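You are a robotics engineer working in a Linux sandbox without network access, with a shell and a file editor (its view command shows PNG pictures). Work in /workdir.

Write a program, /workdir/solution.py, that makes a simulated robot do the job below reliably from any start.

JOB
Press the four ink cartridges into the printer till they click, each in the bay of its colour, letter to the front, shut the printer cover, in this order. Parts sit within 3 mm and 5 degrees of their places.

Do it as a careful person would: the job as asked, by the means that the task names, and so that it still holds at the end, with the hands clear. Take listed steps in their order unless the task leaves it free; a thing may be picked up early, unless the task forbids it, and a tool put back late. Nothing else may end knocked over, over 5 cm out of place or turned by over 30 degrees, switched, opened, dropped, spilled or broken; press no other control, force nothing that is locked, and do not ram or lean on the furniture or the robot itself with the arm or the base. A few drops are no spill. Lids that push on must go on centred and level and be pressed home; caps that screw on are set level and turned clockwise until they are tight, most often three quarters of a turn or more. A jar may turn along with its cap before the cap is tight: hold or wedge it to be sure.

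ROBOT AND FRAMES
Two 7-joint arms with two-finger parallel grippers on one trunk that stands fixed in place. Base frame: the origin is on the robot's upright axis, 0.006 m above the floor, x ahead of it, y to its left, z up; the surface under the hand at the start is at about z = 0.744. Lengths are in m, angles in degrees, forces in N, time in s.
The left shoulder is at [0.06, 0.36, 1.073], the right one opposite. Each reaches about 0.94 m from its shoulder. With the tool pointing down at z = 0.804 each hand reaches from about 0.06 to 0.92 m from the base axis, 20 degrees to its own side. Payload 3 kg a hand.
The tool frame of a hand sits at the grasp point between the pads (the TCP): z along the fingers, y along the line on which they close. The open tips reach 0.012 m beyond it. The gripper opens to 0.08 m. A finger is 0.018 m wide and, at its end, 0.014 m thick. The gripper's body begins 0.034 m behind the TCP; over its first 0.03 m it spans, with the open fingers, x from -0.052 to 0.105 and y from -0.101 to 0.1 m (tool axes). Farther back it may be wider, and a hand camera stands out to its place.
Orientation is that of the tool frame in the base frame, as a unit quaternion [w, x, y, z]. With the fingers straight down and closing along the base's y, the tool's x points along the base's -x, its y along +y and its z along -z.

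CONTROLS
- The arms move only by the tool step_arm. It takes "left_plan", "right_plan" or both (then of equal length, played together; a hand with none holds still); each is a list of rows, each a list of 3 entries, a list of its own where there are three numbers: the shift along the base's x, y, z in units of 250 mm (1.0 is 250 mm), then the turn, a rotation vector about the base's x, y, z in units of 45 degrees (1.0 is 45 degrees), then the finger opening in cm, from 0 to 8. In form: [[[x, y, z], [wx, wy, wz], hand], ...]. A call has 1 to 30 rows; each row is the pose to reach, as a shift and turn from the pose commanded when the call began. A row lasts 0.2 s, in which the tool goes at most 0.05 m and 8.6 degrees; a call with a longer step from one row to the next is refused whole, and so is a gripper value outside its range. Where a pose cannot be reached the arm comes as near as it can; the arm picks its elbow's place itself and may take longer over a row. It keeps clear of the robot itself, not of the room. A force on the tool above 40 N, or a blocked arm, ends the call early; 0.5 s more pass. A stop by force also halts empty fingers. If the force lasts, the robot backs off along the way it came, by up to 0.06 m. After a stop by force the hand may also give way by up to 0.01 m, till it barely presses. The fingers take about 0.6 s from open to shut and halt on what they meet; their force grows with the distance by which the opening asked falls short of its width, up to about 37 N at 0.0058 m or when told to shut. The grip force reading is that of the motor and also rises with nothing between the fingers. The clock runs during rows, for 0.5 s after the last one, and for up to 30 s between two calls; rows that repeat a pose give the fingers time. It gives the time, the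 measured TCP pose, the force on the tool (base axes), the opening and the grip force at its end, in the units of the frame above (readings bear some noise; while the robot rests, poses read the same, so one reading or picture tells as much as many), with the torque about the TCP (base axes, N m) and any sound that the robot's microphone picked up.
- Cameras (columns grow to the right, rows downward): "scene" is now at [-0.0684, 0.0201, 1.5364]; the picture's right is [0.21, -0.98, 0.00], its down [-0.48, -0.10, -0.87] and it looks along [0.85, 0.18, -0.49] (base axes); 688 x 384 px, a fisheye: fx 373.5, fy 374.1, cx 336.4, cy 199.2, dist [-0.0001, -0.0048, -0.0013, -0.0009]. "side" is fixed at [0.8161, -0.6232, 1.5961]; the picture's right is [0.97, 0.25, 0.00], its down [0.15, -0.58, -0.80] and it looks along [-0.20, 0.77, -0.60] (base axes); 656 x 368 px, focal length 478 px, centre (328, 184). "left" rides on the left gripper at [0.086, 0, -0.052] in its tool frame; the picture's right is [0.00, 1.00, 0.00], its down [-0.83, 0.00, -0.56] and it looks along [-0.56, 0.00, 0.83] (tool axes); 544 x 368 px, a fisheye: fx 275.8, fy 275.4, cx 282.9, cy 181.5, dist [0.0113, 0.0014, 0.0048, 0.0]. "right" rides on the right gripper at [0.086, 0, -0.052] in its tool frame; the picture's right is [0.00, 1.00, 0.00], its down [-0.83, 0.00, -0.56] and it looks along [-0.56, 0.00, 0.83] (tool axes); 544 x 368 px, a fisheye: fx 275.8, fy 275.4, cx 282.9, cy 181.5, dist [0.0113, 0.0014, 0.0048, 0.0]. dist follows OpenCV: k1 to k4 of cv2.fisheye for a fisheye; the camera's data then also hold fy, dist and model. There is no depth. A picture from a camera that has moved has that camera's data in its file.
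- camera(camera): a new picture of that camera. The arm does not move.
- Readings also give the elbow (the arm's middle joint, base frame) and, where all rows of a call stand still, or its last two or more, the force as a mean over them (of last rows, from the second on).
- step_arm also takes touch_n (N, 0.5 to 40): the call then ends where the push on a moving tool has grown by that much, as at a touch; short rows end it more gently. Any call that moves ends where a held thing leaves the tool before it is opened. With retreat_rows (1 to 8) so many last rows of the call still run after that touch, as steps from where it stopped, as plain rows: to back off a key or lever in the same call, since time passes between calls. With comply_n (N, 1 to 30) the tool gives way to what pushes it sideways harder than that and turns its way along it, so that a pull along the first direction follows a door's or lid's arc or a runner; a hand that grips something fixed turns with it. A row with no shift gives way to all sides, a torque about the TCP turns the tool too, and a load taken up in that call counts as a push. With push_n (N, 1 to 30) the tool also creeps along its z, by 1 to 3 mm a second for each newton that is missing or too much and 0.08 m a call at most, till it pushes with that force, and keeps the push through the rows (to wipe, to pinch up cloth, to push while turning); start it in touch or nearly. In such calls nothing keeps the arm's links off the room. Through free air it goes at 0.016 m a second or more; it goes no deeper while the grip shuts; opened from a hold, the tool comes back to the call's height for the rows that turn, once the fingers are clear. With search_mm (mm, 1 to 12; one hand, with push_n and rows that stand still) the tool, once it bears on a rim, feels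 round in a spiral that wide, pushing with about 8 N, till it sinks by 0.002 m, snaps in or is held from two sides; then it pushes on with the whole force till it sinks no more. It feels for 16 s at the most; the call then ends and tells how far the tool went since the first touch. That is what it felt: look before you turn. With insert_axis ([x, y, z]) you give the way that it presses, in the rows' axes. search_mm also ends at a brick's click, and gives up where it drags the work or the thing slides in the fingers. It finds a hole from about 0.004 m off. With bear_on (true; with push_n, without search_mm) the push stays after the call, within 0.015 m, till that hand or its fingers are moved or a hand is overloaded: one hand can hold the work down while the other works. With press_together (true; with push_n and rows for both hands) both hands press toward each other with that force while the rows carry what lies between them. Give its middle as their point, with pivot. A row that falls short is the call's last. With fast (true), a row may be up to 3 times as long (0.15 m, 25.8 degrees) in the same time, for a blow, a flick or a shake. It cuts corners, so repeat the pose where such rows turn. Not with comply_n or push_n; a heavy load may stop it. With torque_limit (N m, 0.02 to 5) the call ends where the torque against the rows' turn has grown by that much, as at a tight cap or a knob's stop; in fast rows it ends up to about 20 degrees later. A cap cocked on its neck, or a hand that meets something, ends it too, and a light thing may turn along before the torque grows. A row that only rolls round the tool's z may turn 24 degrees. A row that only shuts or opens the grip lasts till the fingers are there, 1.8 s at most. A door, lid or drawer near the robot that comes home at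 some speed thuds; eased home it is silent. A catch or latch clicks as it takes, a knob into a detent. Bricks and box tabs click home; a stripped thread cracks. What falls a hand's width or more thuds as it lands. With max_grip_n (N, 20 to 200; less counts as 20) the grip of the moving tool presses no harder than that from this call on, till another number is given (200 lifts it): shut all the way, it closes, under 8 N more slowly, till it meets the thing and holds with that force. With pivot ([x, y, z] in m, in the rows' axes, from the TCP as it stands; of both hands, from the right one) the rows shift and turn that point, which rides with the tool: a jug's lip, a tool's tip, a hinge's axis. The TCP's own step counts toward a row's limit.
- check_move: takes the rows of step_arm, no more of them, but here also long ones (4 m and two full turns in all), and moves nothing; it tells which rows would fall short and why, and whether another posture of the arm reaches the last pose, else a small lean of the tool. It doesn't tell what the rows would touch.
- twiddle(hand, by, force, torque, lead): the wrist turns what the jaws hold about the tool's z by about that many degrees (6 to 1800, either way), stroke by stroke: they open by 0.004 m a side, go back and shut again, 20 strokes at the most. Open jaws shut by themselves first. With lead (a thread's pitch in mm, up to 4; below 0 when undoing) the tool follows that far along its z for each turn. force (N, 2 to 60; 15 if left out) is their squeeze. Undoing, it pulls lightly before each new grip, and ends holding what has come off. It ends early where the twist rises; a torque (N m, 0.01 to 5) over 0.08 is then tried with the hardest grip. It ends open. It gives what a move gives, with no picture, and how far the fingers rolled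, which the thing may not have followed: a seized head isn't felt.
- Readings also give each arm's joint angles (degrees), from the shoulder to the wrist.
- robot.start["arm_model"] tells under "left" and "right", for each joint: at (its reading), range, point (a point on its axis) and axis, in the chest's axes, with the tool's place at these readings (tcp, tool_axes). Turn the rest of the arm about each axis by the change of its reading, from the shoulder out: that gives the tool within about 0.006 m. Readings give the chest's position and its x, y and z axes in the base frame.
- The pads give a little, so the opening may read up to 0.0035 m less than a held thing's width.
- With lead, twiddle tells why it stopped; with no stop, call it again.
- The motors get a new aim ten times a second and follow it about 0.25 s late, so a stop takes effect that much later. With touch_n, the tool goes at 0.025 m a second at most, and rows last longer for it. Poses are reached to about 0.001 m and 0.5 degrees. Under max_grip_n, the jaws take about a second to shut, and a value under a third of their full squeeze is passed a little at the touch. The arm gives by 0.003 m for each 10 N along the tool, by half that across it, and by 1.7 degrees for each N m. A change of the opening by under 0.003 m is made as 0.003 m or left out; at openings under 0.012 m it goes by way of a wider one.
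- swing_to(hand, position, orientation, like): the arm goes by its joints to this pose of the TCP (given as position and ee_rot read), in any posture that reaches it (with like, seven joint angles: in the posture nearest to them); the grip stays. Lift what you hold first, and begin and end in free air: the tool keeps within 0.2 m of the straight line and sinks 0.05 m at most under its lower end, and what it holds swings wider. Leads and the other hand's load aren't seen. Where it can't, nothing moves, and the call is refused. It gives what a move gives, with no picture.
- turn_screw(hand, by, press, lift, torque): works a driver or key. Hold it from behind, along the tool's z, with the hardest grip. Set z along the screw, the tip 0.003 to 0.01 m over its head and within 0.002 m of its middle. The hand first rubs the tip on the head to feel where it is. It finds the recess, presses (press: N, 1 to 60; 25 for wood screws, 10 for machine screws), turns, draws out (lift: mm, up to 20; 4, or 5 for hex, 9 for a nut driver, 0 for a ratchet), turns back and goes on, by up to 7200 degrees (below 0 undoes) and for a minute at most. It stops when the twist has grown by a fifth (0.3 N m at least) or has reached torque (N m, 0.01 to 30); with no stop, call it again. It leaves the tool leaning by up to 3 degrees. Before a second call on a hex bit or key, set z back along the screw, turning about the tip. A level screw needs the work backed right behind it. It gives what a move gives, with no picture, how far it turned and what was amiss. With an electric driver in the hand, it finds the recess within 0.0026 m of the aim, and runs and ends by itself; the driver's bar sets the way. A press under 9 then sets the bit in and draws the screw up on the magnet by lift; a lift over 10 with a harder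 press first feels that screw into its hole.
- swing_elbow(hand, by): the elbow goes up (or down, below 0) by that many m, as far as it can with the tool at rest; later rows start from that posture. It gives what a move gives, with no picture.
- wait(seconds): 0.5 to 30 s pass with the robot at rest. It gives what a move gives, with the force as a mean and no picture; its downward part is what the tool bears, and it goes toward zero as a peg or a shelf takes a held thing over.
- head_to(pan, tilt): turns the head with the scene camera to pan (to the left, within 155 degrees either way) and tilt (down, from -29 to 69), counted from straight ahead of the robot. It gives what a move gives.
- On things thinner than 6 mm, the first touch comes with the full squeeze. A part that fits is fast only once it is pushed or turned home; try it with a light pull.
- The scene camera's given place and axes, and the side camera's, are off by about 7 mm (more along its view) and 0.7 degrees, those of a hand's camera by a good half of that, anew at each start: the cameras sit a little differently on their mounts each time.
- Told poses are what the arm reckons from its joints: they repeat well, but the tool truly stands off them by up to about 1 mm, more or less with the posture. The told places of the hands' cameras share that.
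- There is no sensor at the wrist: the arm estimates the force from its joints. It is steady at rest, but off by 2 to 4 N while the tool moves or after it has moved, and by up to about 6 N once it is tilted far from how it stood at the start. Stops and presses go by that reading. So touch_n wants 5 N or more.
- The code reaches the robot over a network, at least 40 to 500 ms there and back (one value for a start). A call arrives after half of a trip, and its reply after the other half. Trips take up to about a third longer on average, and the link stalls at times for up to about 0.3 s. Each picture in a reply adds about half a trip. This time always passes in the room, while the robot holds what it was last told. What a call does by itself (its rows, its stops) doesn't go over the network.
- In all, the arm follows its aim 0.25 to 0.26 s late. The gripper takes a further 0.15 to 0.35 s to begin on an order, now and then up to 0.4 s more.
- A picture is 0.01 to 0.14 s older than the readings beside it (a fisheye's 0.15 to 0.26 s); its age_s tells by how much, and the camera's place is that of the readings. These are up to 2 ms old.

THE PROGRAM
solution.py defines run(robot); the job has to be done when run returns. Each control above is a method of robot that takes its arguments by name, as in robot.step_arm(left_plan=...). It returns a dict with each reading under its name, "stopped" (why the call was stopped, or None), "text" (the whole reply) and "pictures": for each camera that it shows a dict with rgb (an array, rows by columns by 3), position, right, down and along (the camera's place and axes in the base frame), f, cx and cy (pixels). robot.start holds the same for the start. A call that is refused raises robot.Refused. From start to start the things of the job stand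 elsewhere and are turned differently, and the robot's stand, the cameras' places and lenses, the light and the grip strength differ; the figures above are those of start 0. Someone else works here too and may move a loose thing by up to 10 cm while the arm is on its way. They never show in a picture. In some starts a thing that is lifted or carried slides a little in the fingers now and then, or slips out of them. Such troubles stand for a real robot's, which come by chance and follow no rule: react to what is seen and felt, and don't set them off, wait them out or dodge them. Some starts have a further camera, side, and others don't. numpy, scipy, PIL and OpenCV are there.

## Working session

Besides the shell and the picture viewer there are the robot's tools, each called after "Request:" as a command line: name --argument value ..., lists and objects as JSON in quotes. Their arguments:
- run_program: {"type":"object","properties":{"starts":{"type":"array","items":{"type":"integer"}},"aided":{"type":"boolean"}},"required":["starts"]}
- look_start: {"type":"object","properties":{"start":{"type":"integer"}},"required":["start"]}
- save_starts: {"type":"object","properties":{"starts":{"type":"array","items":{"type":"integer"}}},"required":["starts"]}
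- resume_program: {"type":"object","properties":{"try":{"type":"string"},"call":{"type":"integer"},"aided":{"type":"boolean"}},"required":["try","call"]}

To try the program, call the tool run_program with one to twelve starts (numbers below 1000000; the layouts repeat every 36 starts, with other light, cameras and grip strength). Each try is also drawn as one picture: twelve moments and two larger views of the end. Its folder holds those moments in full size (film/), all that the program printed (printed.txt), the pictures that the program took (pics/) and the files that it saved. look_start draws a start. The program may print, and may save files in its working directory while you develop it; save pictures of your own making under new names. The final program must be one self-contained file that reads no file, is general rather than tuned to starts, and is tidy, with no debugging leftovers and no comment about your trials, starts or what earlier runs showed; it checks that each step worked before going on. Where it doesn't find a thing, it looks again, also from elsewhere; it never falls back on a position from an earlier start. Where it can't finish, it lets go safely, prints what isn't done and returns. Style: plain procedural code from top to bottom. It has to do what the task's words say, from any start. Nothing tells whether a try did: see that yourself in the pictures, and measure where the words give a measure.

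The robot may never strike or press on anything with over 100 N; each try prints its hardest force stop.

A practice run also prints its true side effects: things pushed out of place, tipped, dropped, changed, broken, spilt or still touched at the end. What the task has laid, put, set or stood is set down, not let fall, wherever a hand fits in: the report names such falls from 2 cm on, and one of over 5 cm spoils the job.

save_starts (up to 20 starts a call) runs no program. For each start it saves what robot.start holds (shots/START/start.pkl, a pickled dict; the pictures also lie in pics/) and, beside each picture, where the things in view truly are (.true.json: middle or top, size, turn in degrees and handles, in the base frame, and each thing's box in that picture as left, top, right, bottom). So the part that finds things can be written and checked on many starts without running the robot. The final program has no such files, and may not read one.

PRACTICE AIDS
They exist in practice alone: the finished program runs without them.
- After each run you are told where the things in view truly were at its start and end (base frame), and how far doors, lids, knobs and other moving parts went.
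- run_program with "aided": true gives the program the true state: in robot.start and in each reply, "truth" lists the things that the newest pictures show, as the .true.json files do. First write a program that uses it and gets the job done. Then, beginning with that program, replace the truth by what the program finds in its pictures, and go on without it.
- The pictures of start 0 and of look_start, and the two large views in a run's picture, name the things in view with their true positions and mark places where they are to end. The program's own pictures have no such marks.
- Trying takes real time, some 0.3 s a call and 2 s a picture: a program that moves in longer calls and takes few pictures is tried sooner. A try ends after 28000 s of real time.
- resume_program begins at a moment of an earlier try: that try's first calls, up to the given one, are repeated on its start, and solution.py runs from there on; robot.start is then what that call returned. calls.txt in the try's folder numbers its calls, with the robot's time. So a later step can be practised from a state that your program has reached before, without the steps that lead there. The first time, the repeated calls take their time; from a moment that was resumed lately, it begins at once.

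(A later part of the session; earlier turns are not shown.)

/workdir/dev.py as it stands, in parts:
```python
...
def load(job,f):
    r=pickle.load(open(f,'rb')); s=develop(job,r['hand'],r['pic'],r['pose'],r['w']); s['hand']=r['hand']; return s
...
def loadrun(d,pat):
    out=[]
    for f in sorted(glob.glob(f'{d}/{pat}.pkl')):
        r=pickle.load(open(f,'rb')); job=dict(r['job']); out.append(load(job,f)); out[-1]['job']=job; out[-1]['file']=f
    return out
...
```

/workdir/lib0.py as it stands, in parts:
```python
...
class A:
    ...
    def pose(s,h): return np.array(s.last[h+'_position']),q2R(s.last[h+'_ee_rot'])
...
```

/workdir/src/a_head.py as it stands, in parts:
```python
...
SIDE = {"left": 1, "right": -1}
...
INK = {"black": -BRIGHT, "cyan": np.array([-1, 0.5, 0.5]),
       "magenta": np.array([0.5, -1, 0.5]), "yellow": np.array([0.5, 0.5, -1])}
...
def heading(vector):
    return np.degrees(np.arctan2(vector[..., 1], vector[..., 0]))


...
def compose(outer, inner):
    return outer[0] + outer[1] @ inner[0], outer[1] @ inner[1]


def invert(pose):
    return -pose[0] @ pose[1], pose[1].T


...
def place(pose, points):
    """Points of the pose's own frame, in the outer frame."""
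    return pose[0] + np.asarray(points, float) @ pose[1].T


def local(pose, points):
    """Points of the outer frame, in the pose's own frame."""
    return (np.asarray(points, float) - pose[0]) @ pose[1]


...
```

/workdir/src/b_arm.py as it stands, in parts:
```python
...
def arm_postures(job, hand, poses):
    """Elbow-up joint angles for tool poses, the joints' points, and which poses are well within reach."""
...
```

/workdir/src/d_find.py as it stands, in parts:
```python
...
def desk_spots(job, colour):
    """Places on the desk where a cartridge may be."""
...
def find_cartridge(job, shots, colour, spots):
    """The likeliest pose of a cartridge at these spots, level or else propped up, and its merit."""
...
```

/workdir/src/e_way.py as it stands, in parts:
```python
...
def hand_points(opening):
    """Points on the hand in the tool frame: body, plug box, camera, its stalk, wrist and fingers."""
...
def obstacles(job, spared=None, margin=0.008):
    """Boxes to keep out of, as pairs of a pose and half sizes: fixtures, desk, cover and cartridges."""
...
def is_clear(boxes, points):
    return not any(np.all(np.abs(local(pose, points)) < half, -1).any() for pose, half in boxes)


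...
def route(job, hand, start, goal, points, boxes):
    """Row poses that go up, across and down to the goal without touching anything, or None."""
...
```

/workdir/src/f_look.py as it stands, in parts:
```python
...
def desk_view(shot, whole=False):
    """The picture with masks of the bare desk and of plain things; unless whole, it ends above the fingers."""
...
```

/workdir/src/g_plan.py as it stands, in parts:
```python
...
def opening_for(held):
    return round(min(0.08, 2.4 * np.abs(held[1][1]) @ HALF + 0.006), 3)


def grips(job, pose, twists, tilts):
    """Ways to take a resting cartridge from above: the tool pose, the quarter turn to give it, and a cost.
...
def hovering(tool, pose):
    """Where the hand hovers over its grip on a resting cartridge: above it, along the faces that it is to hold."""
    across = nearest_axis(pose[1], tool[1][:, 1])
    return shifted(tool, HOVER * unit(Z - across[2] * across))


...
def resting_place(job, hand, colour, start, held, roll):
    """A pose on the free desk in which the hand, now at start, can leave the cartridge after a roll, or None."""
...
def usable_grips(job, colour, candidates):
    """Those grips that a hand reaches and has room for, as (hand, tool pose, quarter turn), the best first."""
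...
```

View /workdir/v/a.png

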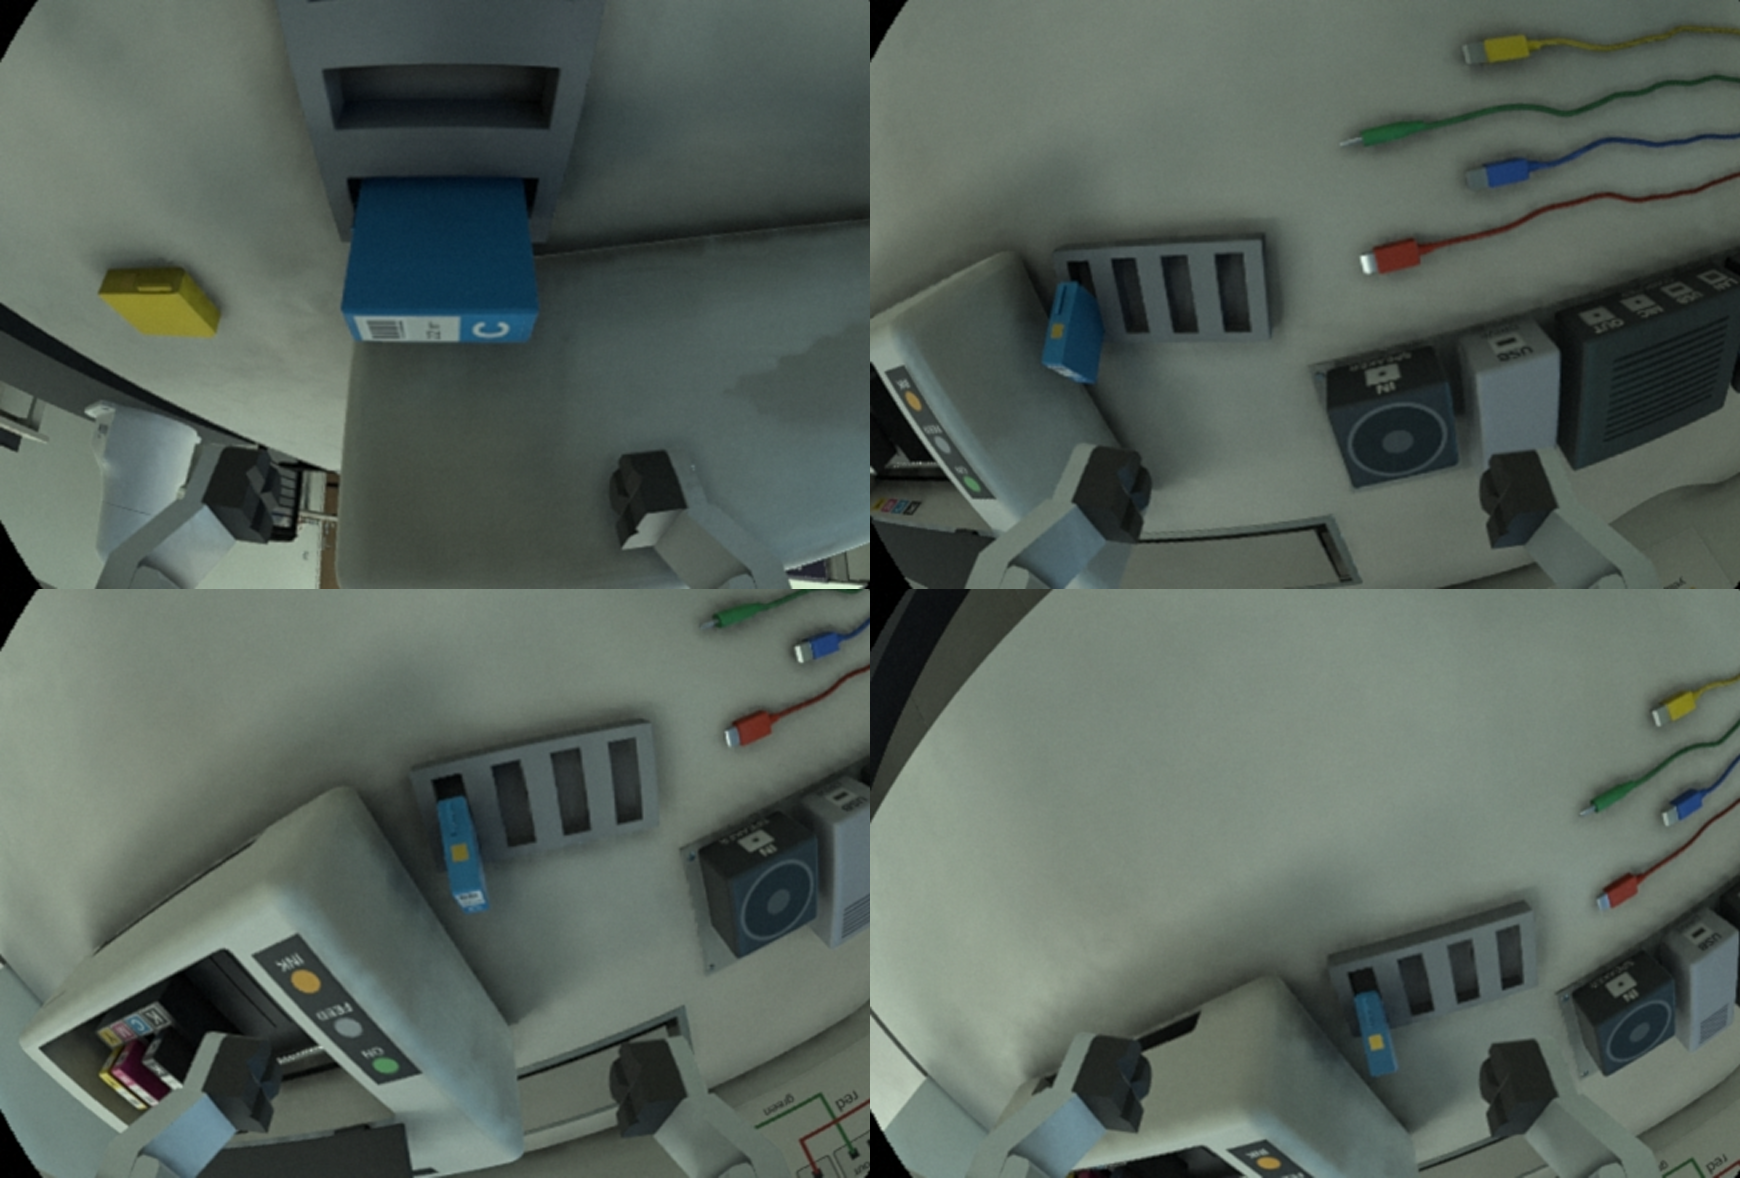

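```bash
cd /workdir && cat src/d_find.py | sed -n 95,261p
```

```text
def barcode_behind(shots, pose):
    """An upright pose, turned round about its label if the barcode darkens the front end of that."""
    barcode = grid(np.linspace(0.01, 0.017, 6), np.linspace(-0.004, 0.004, 7), [HALF[2]])
    return min([pose, compose(pose, (2 * LABEL_MIDDLE * X, turn(Z, 180)))],
               key=lambda other: sum(colours_at(shot, other, barcode).mean() for shot in shots))


def desk_height(job):
    return job["printer"][0][2] - HINGE_HEIGHT


def half_height(axes):
    return np.abs(axes[2]) @ HALF


def is_ink(rgb, colour):
    """Which of these picture colours are those of the cartridge's plastic."""
    bright = rgb @ BRIGHT
    strengths = {name: rgb @ weights / (0.2 + bright) for name, weights in INK.items()}
    strongest = np.max(list(strengths.values()), 0)
    if colour == "black":
        return (strongest < 0.2) & (bright < 0.55)
    return (strongest > 0.16) & (strengths[colour] == strongest)


def roughness(shot, pose):
    """How uneven the colour of a cartridge's upturned wide face looks; 1 if that is not in sight."""
    side = np.sign(pose[1][2, 1])
    if side * unit(local(pose, shot["camera"][0]))[1] < 0.35:
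        return 1.0
    points = grid(np.linspace(-0.7, 0.7, 6), [side], np.linspace(-0.7, 0.7, 7)) * HALF
    bright = (colours_at(shot, pose, points) @ BRIGHT).reshape(6, 7)
    return max(np.diff(bright, 2, axis).std() for axis in (0, 1)) / (bright.mean() + 0.1)


def likeness(shots, colour, pose):
    """From 0 to 1: whether the colour fills a cartridge's outline and ends there."""
    edges, inside, outside = cartridge_edges(colour), [], []
    for shot in shots:
        rims = visible(shot, pose, edges[edges[:, 12] > 0])
        if len(rims):
            inward = rims[:, 3:6] - rims[:, 6:9]
            inner, outer = (colours_at(shot, pose, rims[:, :3] + by * inward) for by in (0.002, -0.0025))
            inside.append(is_ink(inner, colour).mean())
            outside.append((is_ink(outer, colour) & (outer @ BRIGHT < 1.3 * inner @ BRIGHT)).mean())
    return min(1, np.mean(inside) / 0.7) * (1 - 0.5 * np.mean(outside)) if inside else 0.0


def outline_edges(colour, axes):
    """The edges that place a resting cartridge before it is known which way round it is."""
    edges = cartridge_edges(colour, on_its_side(axes))
    return edges if on_its_side(axes) or upright(axes) else edges[edges[:, 12] > 0]


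def views_of(shots, pose):
    """The nearest pictures, all by one camera, that show most of a cartridge."""
    views = [shot for shot in shots if in_picture(shot, place(pose, grid(*[(-1, 0, 1)] * 3) * HALF)).mean() > 0.8]
    views.sort(key=lambda shot: np.linalg.norm(shot["camera"][0] - pose[0]))
    return [shot for shot in views if shot["hand"] == views[0]["hand"]][:4]


def refine_resting(shots, colour, pose, reach):
    """Fit a cartridge within reach of a guess of known height and slant. Returns its pose and a merit from 0 to 1."""
    shots, outline = views_of(shots, pose), outline_edges(colour, pose[1])
    if not shots:
        return pose, 0.0
    steps = np.linspace(-reach, reach, int(reach / 0.0008))
    pose, = best_poses(shots, outline[::2], pose[0] + grid(steps, steps, [0]),
                       turned(pose[1], Z, range(-12, 13, 4)), 0.003)
    upward = pose[1][2] ** 2
    spread = np.r_[0.006 - (0.0058 if on_its_side(pose[1]) else 0.005) * upward, 0.1 + 8 * upward]
    pixels = np.clip(0.8 / np.linalg.norm(shots[0]["camera"][0] - pose[0]), 3, 6)
    pose = right_way_round(shots, colour, fit(shots, outline, pose, spread, (pixels, 2))[0])
    pose = barcode_behind(shots, pose) if upright(pose[1]) else pose
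    pose, support = fit(shots, cartridge_edges(colour, on_its_side(pose[1])), pose, spread, (pixels, 2.5, 2))
    if on_its_side(pose[1]):
        support *= np.interp(min(roughness(shot, pose) for shot in shots), [0.15, 0.4], [1, 0.3])
    return pose, support * likeness(views_of(shots, pose), colour, pose)


def refine_propped(shots, colour, pose):
    """The same for a cartridge that may lie on something or lean against it, at any height and slant."""
    views, outline, alike = views_of(shots, pose), outline_edges(colour, pose[1]), [pose[1]]
    if on_its_side(pose[1]):
        alike = [pose[1] @ axes for flip in FLIPS for axes in turned(flip, Y, (0, 90))]
    for step in (0.005, 0.004, 0.0025):
        slants = [turn(axis, 2500 * step) @ axes for axis in grid(*[(-1, 0, 1)] * 3) for axes in alike]
        pose, = best_poses(views, outline[::2], pose[0] + 0.7 * step * grid(*[range(-2, 3)] * 3), slants, step)
        alike = [pose[1]]
    pose, _ = fit(views, outline, pose, [0.005] * 3 + [8] * 3, (3, 2, 2))
    return refine_resting(views, colour, pose, 0.0025)


def desk_spots(job, colour):
    """Places on the desk where a cartridge may be."""
    spots = grid(np.arange(DESK_FRONT + 0.01, 0.125, 0.005), np.arange(-0.36, 0.7, 0.005), [-HINGE_HEIGHT])
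    for middle, half in FIXTURES:
        spots = spots[np.any(np.abs(spots - middle) > half + 0.012, 1)]
    spots = place(job["printer"], spots)
    others = [pose[0] for other, pose in job["cartridges"].items() if other != colour]
    for position in others + job["ruled out"][colour]:
        spots = spots[apart(spots, position) > 0.014]
    return spots


def guesses(shots, colour, middles, rests):
    """The likeliest rough poses of a cartridge that has one of these middles and rests in one of these ways."""
    side = on_its_side(rests[0])
    middles = middles[inked(shots, middles, colour) & (plain(shots, middles) | ~side)]
    orientations = [axes for rest in rests for axes in turned(rest, Z, range(0, 180 if side else 360, 15))]
    return best_poses(shots, outline_edges(colour, rests[0])[::3], middles, orientations, 0.005, 3)


def plausibility(job, pose):
    """From 0 to 1: less for an unsteady pose, and where the dark, lettered devices can be taken for a cartridge."""
    borne = -0.006 < pose[0][2] - half_height(pose[1]) - desk_height(job) < 0.028
    usual = on_its_side(pose[1]) or upright(pose[1])
    at_devices = np.all(np.abs(local(job["printer"], pose[0]) - DEVICES[0]) < DEVICES[1] + 0.03)
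    return borne * (1 if usual else 0.75) * (0.5 if at_devices else 1)


def find_cartridge(job, shots, colour, spots):
    """The likeliest pose of a cartridge at these spots, level or else propped up, and its merit."""
    found, lying = [], turn(X, 90)
    for rest in (np.eye(3), lying, turn(Y, 90), turn(X, 180)):
        height = half_height(rest) + 0.7 * HOLDER_FLOOR * (rest[2, 2] == 1)
        for guess in guesses(shots, colour, spots + height * Z, [rest]):
            pose, merit = refine_resting(shots, colour, guess, 0.005)
            found.append((pose, merit * plausibility(job, pose)))
    job["dev"] = list(found)
    if all(merit < 0.62 for _, merit in found):
        slants = [turn(axis, 22) @ lying for axis in grid(range(-2, 3), range(-2, 3), [0]) if axis @ axis < 5]
        leans = [turn(axis, 15) for axis in (X, -X, Y, -Y, 2 * X, -2 * X)]
        for rests, height in ((slants, 0.016), (slants, 0.026), (slants, 0.036), (leans, 0.036)):
            for guess in guesses(shots, colour, spots + height * Z, rests):
                pose, merit = refine_propped(shots, colour, guess)
                found.append((pose, 0.85 * merit * plausibility(job, pose)))
    job["dev2"] = found[len(job["dev"]):]; LOG("found", colour, *[(np.round(local(job["printer"], r[0][0]) * 1000).astype(int).tolist(), r[0][1][2].round(2).tolist(), round(float(r[1]), 2)) for r in sorted(found, key=lambda r: -r[1])[:1]])
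    return max(found, key=lambda result: result[1], default=(None, 0.0))


def find_held(shot, colour, held):
    """The pose in the tool's frame of a held cartridge, which may have slid or turned between the pads, or None."""
    view = dict(shot, camera=compose(invert(shot["tool"]), shot["camera"]))
    edges = cartridge_edges(colour, colour == "black" and on_its_side(shot["tool"][1] @ held[1]))
    steps, closing = np.arange(-0.015, 0.0151, 0.0015), np.abs(held[1][1])
    rough, found = [held], []
    for spin in turned(np.eye(3), Y, range(-36, 37, 12)):
        rough += best_poses([view], edges[::2], spin @ held[0] + grid(steps, [0], steps),
                             turned(spin @ held[1], Y, (-4, 0, 4)), 0.002)
    for guess in rough:
        pose, support = fit([view], edges, right_way_round([view], colour, guess),
                            np.r_[0.005 - 0.003 * closing, 1 + 8 * closing], (4, 3, 2, 2, 2))
        merit = support * likeness([shot], colour, compose(shot["tool"], pose))
        change = 10 * np.linalg.norm(pose[0] - held[0]) + np.linalg.norm(turn_vector(pose[1] @ held[1].T)) / 70
        found.append((pose, merit, merit - min(change, 0.18 if closing[1] > 0.7 else 0.5)))
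    pose, merit, _ = max(found, key=lambda result: result[2])
    LOG("held", colour, (pose[0] - held[0]) * 1000, turn_vector(pose[1] @ held[1].T), round(merit, 2))
    return pose if merit > 0.3 else None


def cluttered(shots, points):
    """Which points no picture shows against the bare desk, so that something may stand there."""
    free = np.zeros(len(points), bool)
    for shot in shots:
        free |= sample(shot["bare"], project(shot, points)[None])[0] > 0.5
    return ~free
```

```bash
cd /workdir && cat > t49.py <<'E'
# why no grip: run:start:first:last:colour
from dev import *
import dev
for a in sys.argv[1:]:
    r,s,n0,n1,c=a.split(':'); d=f'runs/{r}_start{s}'; c=[k for k in INK if k[0]==c][0]
    job=loadrun(d,f'{int(n1):02d}_*')[0]['job']
    job['shots']=shots=[desk_view(load(job,f'{d}/{k:02d}_survey.pkl')) for k in range(int(n0),int(n1)+1)]
    job['cartridges'][c]=pose=find_cartridge(job,shots,c,desk_spots(job,c))[0]
    pickle.dump(job,open('v/job12345.pkl','wb'))
    print(local(job['printer'],pose[0]), job['printer'][1].T@pose[1])
    G=grips(job,pose,range(-30, 46, 15), range(-14, 15, 7)); tools=[g[0] for g in G]
    roomy, tight = obstacles(job, c), obstacles(job, c, 0)
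    cl=np.array([[is_clear(b,place(at,hand_points(opening_for(compose(invert(t),pose))))) for b,at in ((tight,t),(roomy,hovering(t,pose)))] for t in tools])
    print(len(G),cl.sum(0),cl.all(1).sum())
    for hand in SIDE:
        r0=arm_postures(job,hand,tools)[2]; r1=arm_postures(job,hand,[hovering(t,pose) for t in tools])[2]
        print(hand,r0.sum(),r1.sum(),(r0&cl[:,0]).sum(),(r0&r1&cl[:,0]).sum(),(r0&r1&cl.all(1)).sum())
E
OMP_NUM_THREADS=1 python t49.py 023:12345:60:63:c
```

```text
[-0.09  0.22 -0.1 ] [[-0.72 -0.24  0.65]
 [ 0.19 -0.97 -0.15]
 [ 0.67  0.02  0.74]]
4560 [107  99] 24
left 284 294 16 3 0
right 2184 2001 18 5 0
```

```bash
cd /workdir && cat > t50.py <<'E'
from dev import *
import dev
job=pickle.load(open('v/job12345.pkl','rb')); c='cyan'; pose=job['cartridges'][c]
for tw,ti in (([0],[-21,21]),([0],[-28,28]),([0],[-35,35]),([-15,15],[-28,-21,21,28])):
    t0=time.time(); G=usable_grips(job,c,grips(job,pose,tw,ti)); print(tw,ti,len(G),round(time.time()-t0,1))
    for hand,tool,roll in G[:5]:
        held, over = compose(invert(tool), pose), hovering(tool,pose)
        print('  ',hand,roll,tool[1][2],held[1][1],local(pose,tool[0])*1000,bool(route(job, hand, job["aim"][hand], over, hand_points(0.08), obstacles(job))), resting_place(job, hand, c, over, held, roll) is not None)
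E
OMP_NUM_THREADS=1 python t50.py; cat t43.py
```

```text
[0] [-21, 21] 0 0.3
[0] [-28, 28] 0 0.3
[0] [-35, 35] 4 0.3
   left 0 [-0.56 -0.27 -0.78] [-0.82 -0.43  0.38] [-0. -0. 14.] True False
   right 0 [ 0.51  0.24 -0.83] [ 0.82  0.38 -0.43] [ 0.  0. 24.] True True
   right 0 [ 0.56  0.27 -0.78] [ 0.82  0.43 -0.38] [-0. -0. 14.] True True
   left 0 [ 0.56  0.27 -0.78] [ 0.82  0.43 -0.38] [-0. -0. 14.] True True
[-15, 15] [-28, -21, 21, 28] 1 1.1
   right 0 [-0.31 -0.36 -0.88] [-0.85 -0.45  0.29] [-0. -0. 14.] False False
# replay first surveys of runs, compare with first trusted hover result
from dev import *
import dev
for d in sorted(x for r in sys.argv[2:] for x in glob.glob(f'runs/{r}*'))[int(sys.argv[1])::2]:
    job=loadrun(d,'07_*')[0]['job']; old=job['cartridges']; job['cartridges']={}
    shots=[desk_view(load(job,f)) for f in sorted(glob.glob(d+'/0[3-6]_survey.pkl'))]; line=[]
    for c in reversed(BAY_Y):
        p,m=find_cartridge(job,shots,c,desk_spots(job,c))
        if m>0.5: job['cartridges'][c]=p
        line.append(f"{c[0]} {m:.2f}"+(f" d{1000*displacement(p,old[c]):.0f}" if c in old else ' ?'))
    print(d[5:],*line,sep=' | ',flush=True)
```

```bash
cd /workdir && cat > t51.py <<'E'
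from dev import *
import dev
job=pickle.load(open('v/job12345.pkl','rb')); c='cyan'; pose=job['cartridges'][c]
print(job['arms']['left']['range'].T, job['printer'][0], heading(job['printer'][1][:,0]))
roomy, tight = obstacles(job, c), obstacles(job, c, 0)
for ti in (0,14,21,28,35):
  print('tilt',ti)
  G=[g for g in grips(job,pose,[0],sorted({ti,-ti})) if abs(g[0][1][:,1]@pose[1][:,0])>0.5 and abs(g[0][1][2,1])<0.68]
  for tool,roll,cost in G:
    op=opening_for(compose(invert(tool),pose)); P=place(tool,hand_points(op)); H=hovering(tool,pose); PH=place(H,hand_points(op))
    a=[k for k,b in enumerate(tight) if not is_clear([b],P)]; b=[k for k,b in enumerate(roomy) if not is_clear([b],PH)]
    if a: continue
    out=[]
    for hand in SIDE:
        an,_,r=arm_postures(job,hand,[tool,H]); out.append(f"{hand[0]} {r.astype(int)} {an[0].round()}")
    print('  ',roll,tool[1][2],round(local(pose,tool[0])[2]*1000),b,*out)
E
OMP_NUM_THREADS=1 python t51.py
```

```text
[[-164.  -99. -164.    6. -164.  -33. -209.]
 [ 164.   99.  164.  174.  164.  179.  119.]] [ 0.73 -0.34  0.89] -10.154044904243614
tilt 0
   0 [-0.38 -0.67 -0.64] 24 [0] l [0 0] [ 23.  89.  21.  15.  13. 106. -69.] r [0 0] [ 20.  84.   2.  19.   1. 124. 124.]
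tilt 14
   0 [ 0.56  0.53 -0.63] 24 [] l [0 0] [ 20.  88.  26.  22.  21.  87. 112.] r [0 0] [ 30.  85. -11.  18.  -8. 121. -68.]
   0 [ 0.61  0.55 -0.57] 24 [] l [0 0] [ 21.  94.  25.  12.  27.  89. 114.] r [0 0] [ 32.  86. -14.  19. -10. 122. -72.]
   0 [-0.61 -0.55 -0.57] 24 [] l [0 0] [ 21.  94.  25.  12.  27.  89. -66.] r [0 0] [ 32.  86. -14.  19. -10. 122. 108.]
   0 [-0.56 -0.53 -0.63] 24 [] l [0 0] [ 20.  88.  26.  22.  21.  87. -68.] r [0 0] [ 30.  85. -11.  18.  -8. 121. 112.]
   0 [-0.56 -0.53 -0.63] 14 [] l [0 0] [ 21.  89.  24.  20.  23.  88. -69.] r [0 0] [ 30.  86. -10.  19.  -8. 121. 113.]
   0 [-0.51 -0.52 -0.69] 24 [] l [0 0] [ 22.  88.  22.  19.  19.  91. -68.] r [0 0] [ 27.  84.  -8.  18.  -6. 120. 115.]
   0 [-0.51 -0.52 -0.69] 14 [] l [0 0] [ 22.  88.  22.  20.  19.  90. -69.] r [0 0] [ 28.  85.  -7.  19.  -6. 119. 116.]
   0 [-0.45 -0.5  -0.74] 24 [0] l [0 0] [ 24.  88.  20.  16.  16.  94. -69.] r [0 0] [ 25.  84.  -5.  18.  -4. 118. 119.]
   0 [-0.45 -0.5  -0.74] 14 [0] l [0 0] [ 24.  88.  20.  17.  17.  93. -69.] r [0 0] [ 25.  85.  -4.  18.  -4. 117. 119.]
   0 [-0.38 -0.49 -0.78] 24 [0] l [0 0] [ 25.  88.  18.  15.  13.  95. -70.] r [0 0] [ 23.  84.  -2.  18.  -2. 116. 121.]
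   0 [-0.38 -0.49 -0.78] 14 [0] l [0 0] [ 25.  88.  17.  16.  14.  95. -70.] r [0 0] [ 23.  85.  -2.  18.  -2. 115. 122.]
   0 [-0.32 -0.49 -0.82] 24 [0] l [0 0] [ 27.  87.  15.  15.  11.  97. -71.] r [0 0] [ 21.  78.   0.  27.   0. 109. 124.]
   0 [-0.32 -0.49 -0.82] 14 [0] l [0 0] [ 27.  87.  15.  16.  11.  97. -71.] r [0 0] [ 21.  79.   0.  27.   0. 109. 124.]
tilt 21
   0 [ 0.56  0.45 -0.69] 24 [] l [0 0] [ 23.  84.  16.  26.  29.  81. 110.] r [0 0] [ 30.  85. -11.  18. -10. 117. -69.]
   0 [ 0.61  0.47 -0.64] 24 [] l [0 0] [ 21.  78.  13.  39.  39.  75. 107.] r [0 0] [ 32.  86. -14.  18. -12. 118. -72.]
   0 [ 0.61  0.47 -0.64] 14 [] l [1 0] [ 21.  75.  13.  45.  39.  72. 105.] r [0 0] [ 33.  86. -13.  18. -12. 118. -72.]
   0 [-0.61 -0.47 -0.64] 24 [] l [0 0] [ 21.  78.  13.  39.  39.  75. -73.] r [0 0] [ 32.  86. -14.  18. -12. 118. 108.]
   0 [-0.61 -0.47 -0.64] 14 [] l [1 0] [ 21.  75.  13.  45.  39.  72. -76.] r [0 0] [ 33.  86. -13.  18. -12. 118. 108.]
   0 [-0.56 -0.45 -0.69] 24 [] l [0 0] [ 23.  84.  16.  26.  29.  81. -70.] r [0 0] [ 30.  85. -11.  18. -10. 117. 111.]
   0 [-0.56 -0.45 -0.69] 14 [] l [0 0] [ 23.  80.  12.  34.  35.  78. -73.] r [0 0] [ 31.  86. -11.  18. -10. 116. 112.]
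   0 [-0.51 -0.43 -0.75] 24 [] l [0 0] [ 24.  87.  18.  19.  21.  85. -68.] r [0 0] [ 28.  85.  -8.  18.  -8. 115. 115.]
   0 [-0.51 -0.43 -0.75] 14 [] l [0 0] [ 23.  84.  18.  26.  23.  82. -70.] r [0 0] [ 29.  84.  -8.  19.  -8. 114. 115.]
   0 [-0.45 -0.41 -0.79] 24 [] l [0 0] [ 25.  87.  17.  18.  17.  87. -69.] r [0 0] [ 27.  79.  -5.  27.  -6. 109. 118.]
   0 [-0.45 -0.41 -0.79] 14 [] l [0 0] [ 25.  88.  17.  18.  18.  87. -69.] r [0 0] [ 26.  80.  -4.  27.  -8. 109. 119.]
   0 [-0.38 -0.4  -0.83] 24 [] l [0 0] [ 26.  86.  16.  17.  14.  89. -70.] r [0 0] [ 24.  73.  -2.  38.  -6. 102. 122.]
   0 [-0.38 -0.4  -0.83] 14 [0] l [0 0] [ 26.  86.  15.  18.  14.  89. -70.] r [0 0] [ 25.  70.  -2.  44.  -5.  99. 123.]
   0 [-0.32 -0.38 -0.87] 24 [0] l [0 0] [ 28.  86.  13.  17.  11.  91. -71.] r [0 0] [ 23.  66.  -1.  50.  -2.  94. 124.]
   0 [-0.32 -0.38 -0.87] 14 [0] l [0 0] [ 28.  86.  13.  18.  11.  91. -72.] r [0 0] [ 23.  65.  -1.  54.  -2.  92. 125.]
tilt 28
   0 [ 0.51  0.34 -0.79] 24 [4] l [1 0] [ 25.  72.  10.  46.  30.  69. 106.] r [1 0] [ 29.  70.  -4.  45. -15.  98. -62.]
   0 [ 0.56  0.36 -0.74] 24 [] l [1 0] [ 23.  70.  12.  52.  35.  65. 105.] r [0 0] [ 30.  76.  -5.  34. -18. 105. -66.]
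   0 [ 0.56  0.36 -0.74] 14 [] l [1 0] [ 22.  68.  12.  55.  35.  63. 103.] r [0 0] [ 31.  74.  -5.  40. -18. 102. -65.]
   0 [ 0.61  0.39 -0.69] 24 [] l [1 0] [ 21.  68.  14.  57.  40.  61. 103.] r [0 0] [ 33.  81. -11.  27. -17. 109. -71.]
   0 [ 0.61  0.39 -0.69] 14 [] l [1 0] [ 21.  67.  14.  60.  40.  59. 102.] r [0 0] [ 33.  82.  -8.  26. -19. 109. -70.]
   0 [-0.61 -0.39 -0.69] 24 [] l [1 0] [ 21.  68.  14.  57.  40.  61. -77.] r [0 0] [ 33.  81. -11.  27. -17. 109. 109.]
   0 [-0.61 -0.39 -0.69] 14 [] l [1 0] [ 21.  67.  14.  60.  40.  59. -78.] r [0 0] [ 33.  82.  -8.  26. -19. 109. 110.]
   0 [-0.56 -0.36 -0.74] 24 [] l [1 0] [ 23.  70.  12.  52.  35.  65. -75.] r [0 0] [ 30.  76.  -5.  34. -18. 105. 114.]
   0 [-0.56 -0.36 -0.74] 14 [] l [1 0] [ 22.  68.  12.  55.  35.  63. -77.] r [0 0] [ 31.  74.  -5.  40. -18. 102. 115.]
   0 [-0.51 -0.34 -0.79] 24 [] l [1 0] [ 25.  72.  10.  46.  30.  69. -74.] r [0 0] [ 29.  70.  -4.  45. -15.  98. 118.]
   0 [-0.51 -0.34 -0.79] 14 [] l [1 0] [ 24.  70.  10.  50.  30.  66. -75.] r [0 0] [ 29.  69.  -4.  48. -14.  96. 119.]
   0 [-0.45 -0.31 -0.84] 24 [] l [0 0] [ 26.  76.   9.  37.  25.  74. -73.] r [0 0] [ 27.  65.  -3.  52. -11.  93. 121.]
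   0 [-0.45 -0.31 -0.84] 14 [] l [1 0] [ 26.  73.   9.  44.  26.  71. -74.] r [0 0] [ 28.  64.  -3.  55. -11.  91. 122.]
   0 [-0.38 -0.29 -0.88] 24 [] l [0 0] [ 27.  81.  11.  27.  17.  80. -71.] r [0 0] [ 26.  61.  -2.  59.  -8.  87. 123.]
   0 [-0.38 -0.29 -0.88] 14 [0] l [0 0] [ 28.  78.   7.  34.  21.  77. -73.] r [0 0] [ 26.  61.  -2.  61.  -8.  86. 124.]
   0 [-0.32 -0.27 -0.91] 24 [] l [0 0] [ 29.  84.  11.  20.  12.  84. -71.] r [0 0] [ 24.  58.  -1.  64.  -5.  81. 125.]
   0 [-0.32 -0.27 -0.91] 14 [0] l [0 0] [ 29.  81.  10.  27.  14.  81. -72.] r [0 0] [ 24.  58.  -1.  66.  -5.  80. 126.]
   0 [-0.24 -0.26 -0.93] 14 [0] l [0 0] [ 31.  84.   9.  19.   9.  85. -73.] r [0 0] [ 23.  55.  -1.  72.  -2.  74. 127.]
tilt 35
   0 [ 0.51  0.24 -0.83] 24 [] l [1 0] [ 25.  64.  11.  60.  30.  55. 104.] r [1 1] [ 30.  60.  -5.  62. -17.  85. -60.]
   0 [ 0.56  0.27 -0.78] 24 [0] l [1 0] [ 23.  63.  12.  64.  35.  52. 103.] r [1 0] [ 32.  63.  -6.  58. -20.  89. -63.]
   0 [ 0.56  0.27 -0.78] 14 [] l [1 1] [ 23.  63.  13.  66.  35.  51. 102.] r [1 1] [ 32.  63.  -6.  60. -20.  87. -62.]
   0 [ 0.61  0.3  -0.73] 24 [0] l [1 1] [ 21.  63.  14.  67.  40.  49. 102.] r [1 0] [ 33.  66.  -7.  55. -23.  92. -66.]
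   0 [ 0.61  0.3  -0.73] 14 [0] l [1 1] [ 21.  62.  15.  69.  41.  48. 100.] r [1 0] [ 34.  65.  -6.  56. -23.  91. -65.]
   0 [-0.61 -0.3  -0.73] 24 [0] l [1 1] [ 21.  63.  14.  67.  40.  49. -78.] r [1 0] [ 33.  66.  -7.  55. -23.  92. 114.]
   0 [-0.61 -0.3  -0.73] 14 [0] l [1 1] [ 21.  62.  15.  69.  41.  48. -80.] r [0 0] [ 34.  65.  -6.  56. -23.  91. 115.]
   0 [-0.56 -0.27 -0.78] 24 [0] l [1 0] [ 23.  63.  12.  64.  35.  52. -77.] r [0 0] [ 32.  63.  -6.  58. -20.  89. 117.]
   0 [-0.56 -0.27 -0.78] 14 [] l [1 1] [ 23.  63.  13.  66.  35.  51. -78.] r [0 1] [ 32.  63.  -6.  60. -20.  87. 118.]
   0 [-0.51 -0.24 -0.83] 24 [] l [1 0] [ 25.  64.  11.  60.  30.  55. -76.] r [0 0] [ 30.  60.  -5.  62. -17.  85. 120.]
   0 [-0.51 -0.24 -0.83] 14 [] l [1 0] [ 24.  63.  11.  63.  31.  54. -77.] r [0 0] [ 31.  60.  -5.  64. -17.  84. 121.]
   0 [-0.45 -0.21 -0.87] 24 [] l [1 0] [ 26.  66.   9.  57.  25.  59. -75.] r [0 0] [ 29.  58.  -4.  66. -15.  80. 123.]
   0 [-0.45 -0.21 -0.87] 14 [] l [1 0] [ 26.  64.   9.  60.  26.  57. -76.] r [0 0] [ 29.  57.  -4.  68. -14.  79. 123.]
   0 [-0.38 -0.18 -0.9 ] 24 [] l [1 0] [ 28.  67.   7.  53.  21.  62. -75.] r [0 0] [ 27.  55.  -3.  70. -12.  76. 125.]
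   0 [-0.38 -0.18 -0.9 ] 14 [] l [1 0] [ 28.  66.   7.  56.  21.  60. -75.] r [0 0] [ 28.  55.  -3.  72. -12.  75. 126.]
   0 [-0.32 -0.16 -0.93] 24 [] l [1 0] [ 30.  69.   6.  48.  17.  66. -75.] r [0 0] [ 26.  53.  -2.  74.  -9.  71. 127.]
   0 [-0.32 -0.16 -0.93] 14 [] l [1 0] [ 30.  67.   6.  52.  17.  63. -75.] r [0 0] [ 26.  53.  -2.  76.  -9.  70. 128.]
   0 [-0.24 -0.14 -0.96] 24 [] l [0 0] [ 31.  72.   4.  42.  13.  70. -75.] r [0 0] [ 24.  51.  -2.  79.  -6.  66. 129.]
   0 [-0.24 -0.14 -0.96] 14 [0] l [1 0] [ 31.  69.   4.  48.  13.  67. -76.] r [0 0] [ 25.  50.  -2.  80.  -6.  65. 129.]
```

```bash
cd /workdir && cat t28.py; cat sub.py; cat par.sh; python - <<'E'
import json,glob
for f in glob.glob('shots/33/pics/*scene*.true.json'):
    for t in json.load(open(f))['things']: print({k:v for k,v in t.items() if k!='box'})
E
```

```text
# stage roll grips with a synthetic clutter map: front strip is free
from dev import *
import dev
src=open('sim1.py').read().replace("dev.cluttered=cluttered","dev.cluttered=(lambda job,c0:lambda sh,p:c0(sh,p)&(local(job['printer'],p)[:,0]>-0.32))(job,cluttered)")
exec(src)
def sub(f,a,b):
    f='/workdir/src/'+f+'.py'; s=open(f).read(); assert s.count(a)==1,(f,a,s.count(a)); open(f,'w').write(s.replace(a,b))
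def cut(f,a,b,new):
    f='/workdir/src/'+f+'.py'; s=open(f).read(); i=s.index(a); j=s.index(b,i) if b else len(s); open(f,'w').write(s[:i]+new+s[j:])
#!/bin/bash
# par.sh script args : run parts 0 and 1, tile v/ims*.pkl
s=$1; shift; OMP_NUM_THREADS=1 python $s 0 "$@" & OMP_NUM_THREADS=1 python $s 1 "$@"; wait
python -c "
from dev import *
tile(pickle.load(open('v/ims0.pkl','rb'))+pickle.load(open('v/ims1.pkl','rb')),10)"
{'name': 'ink cartridge', 'centre': [0.688, -0.034, 0.786], 'size': [0.016, 0.049, 0.056], 'yaw': 67.0, 'tilt': 0, 'foot_top_z': [0.758, 0.814]}
{'name': 'ink cartridge', 'centre': [0.66, -0.1, 0.786], 'size': [0.016, 0.049, 0.056], 'yaw': 67.0, 'tilt': 0, 'foot_top_z': [0.758, 0.814]}
{'name': 'ink cartridge', 'centre': [0.677, -0.069, 0.786], 'size': [0.016, 0.049, 0.056], 'yaw': -113.0, 'tilt': 0, 'foot_top_z': [0.758, 0.814]}
{'name': 'ink cartridge', 'centre': [0.706, -0.002, 0.786], 'size': [0.016, 0.049, 0.056], 'yaw': -113.0, 'tilt': 0, 'foot_top_z': [0.758, 0.814]}
{'name': 'printer cover', 'centre': [0.757, -0.349, 0.964], 'handles': [[0.791, -0.355, 1.041]], 'moves': 'turns', 'axis': [0.17, 0.99, 0.0], 'pivot': [0.728, -0.344, 0.892], 'now': 114.1, 'shut_open': [0.0, 125.0]}
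```

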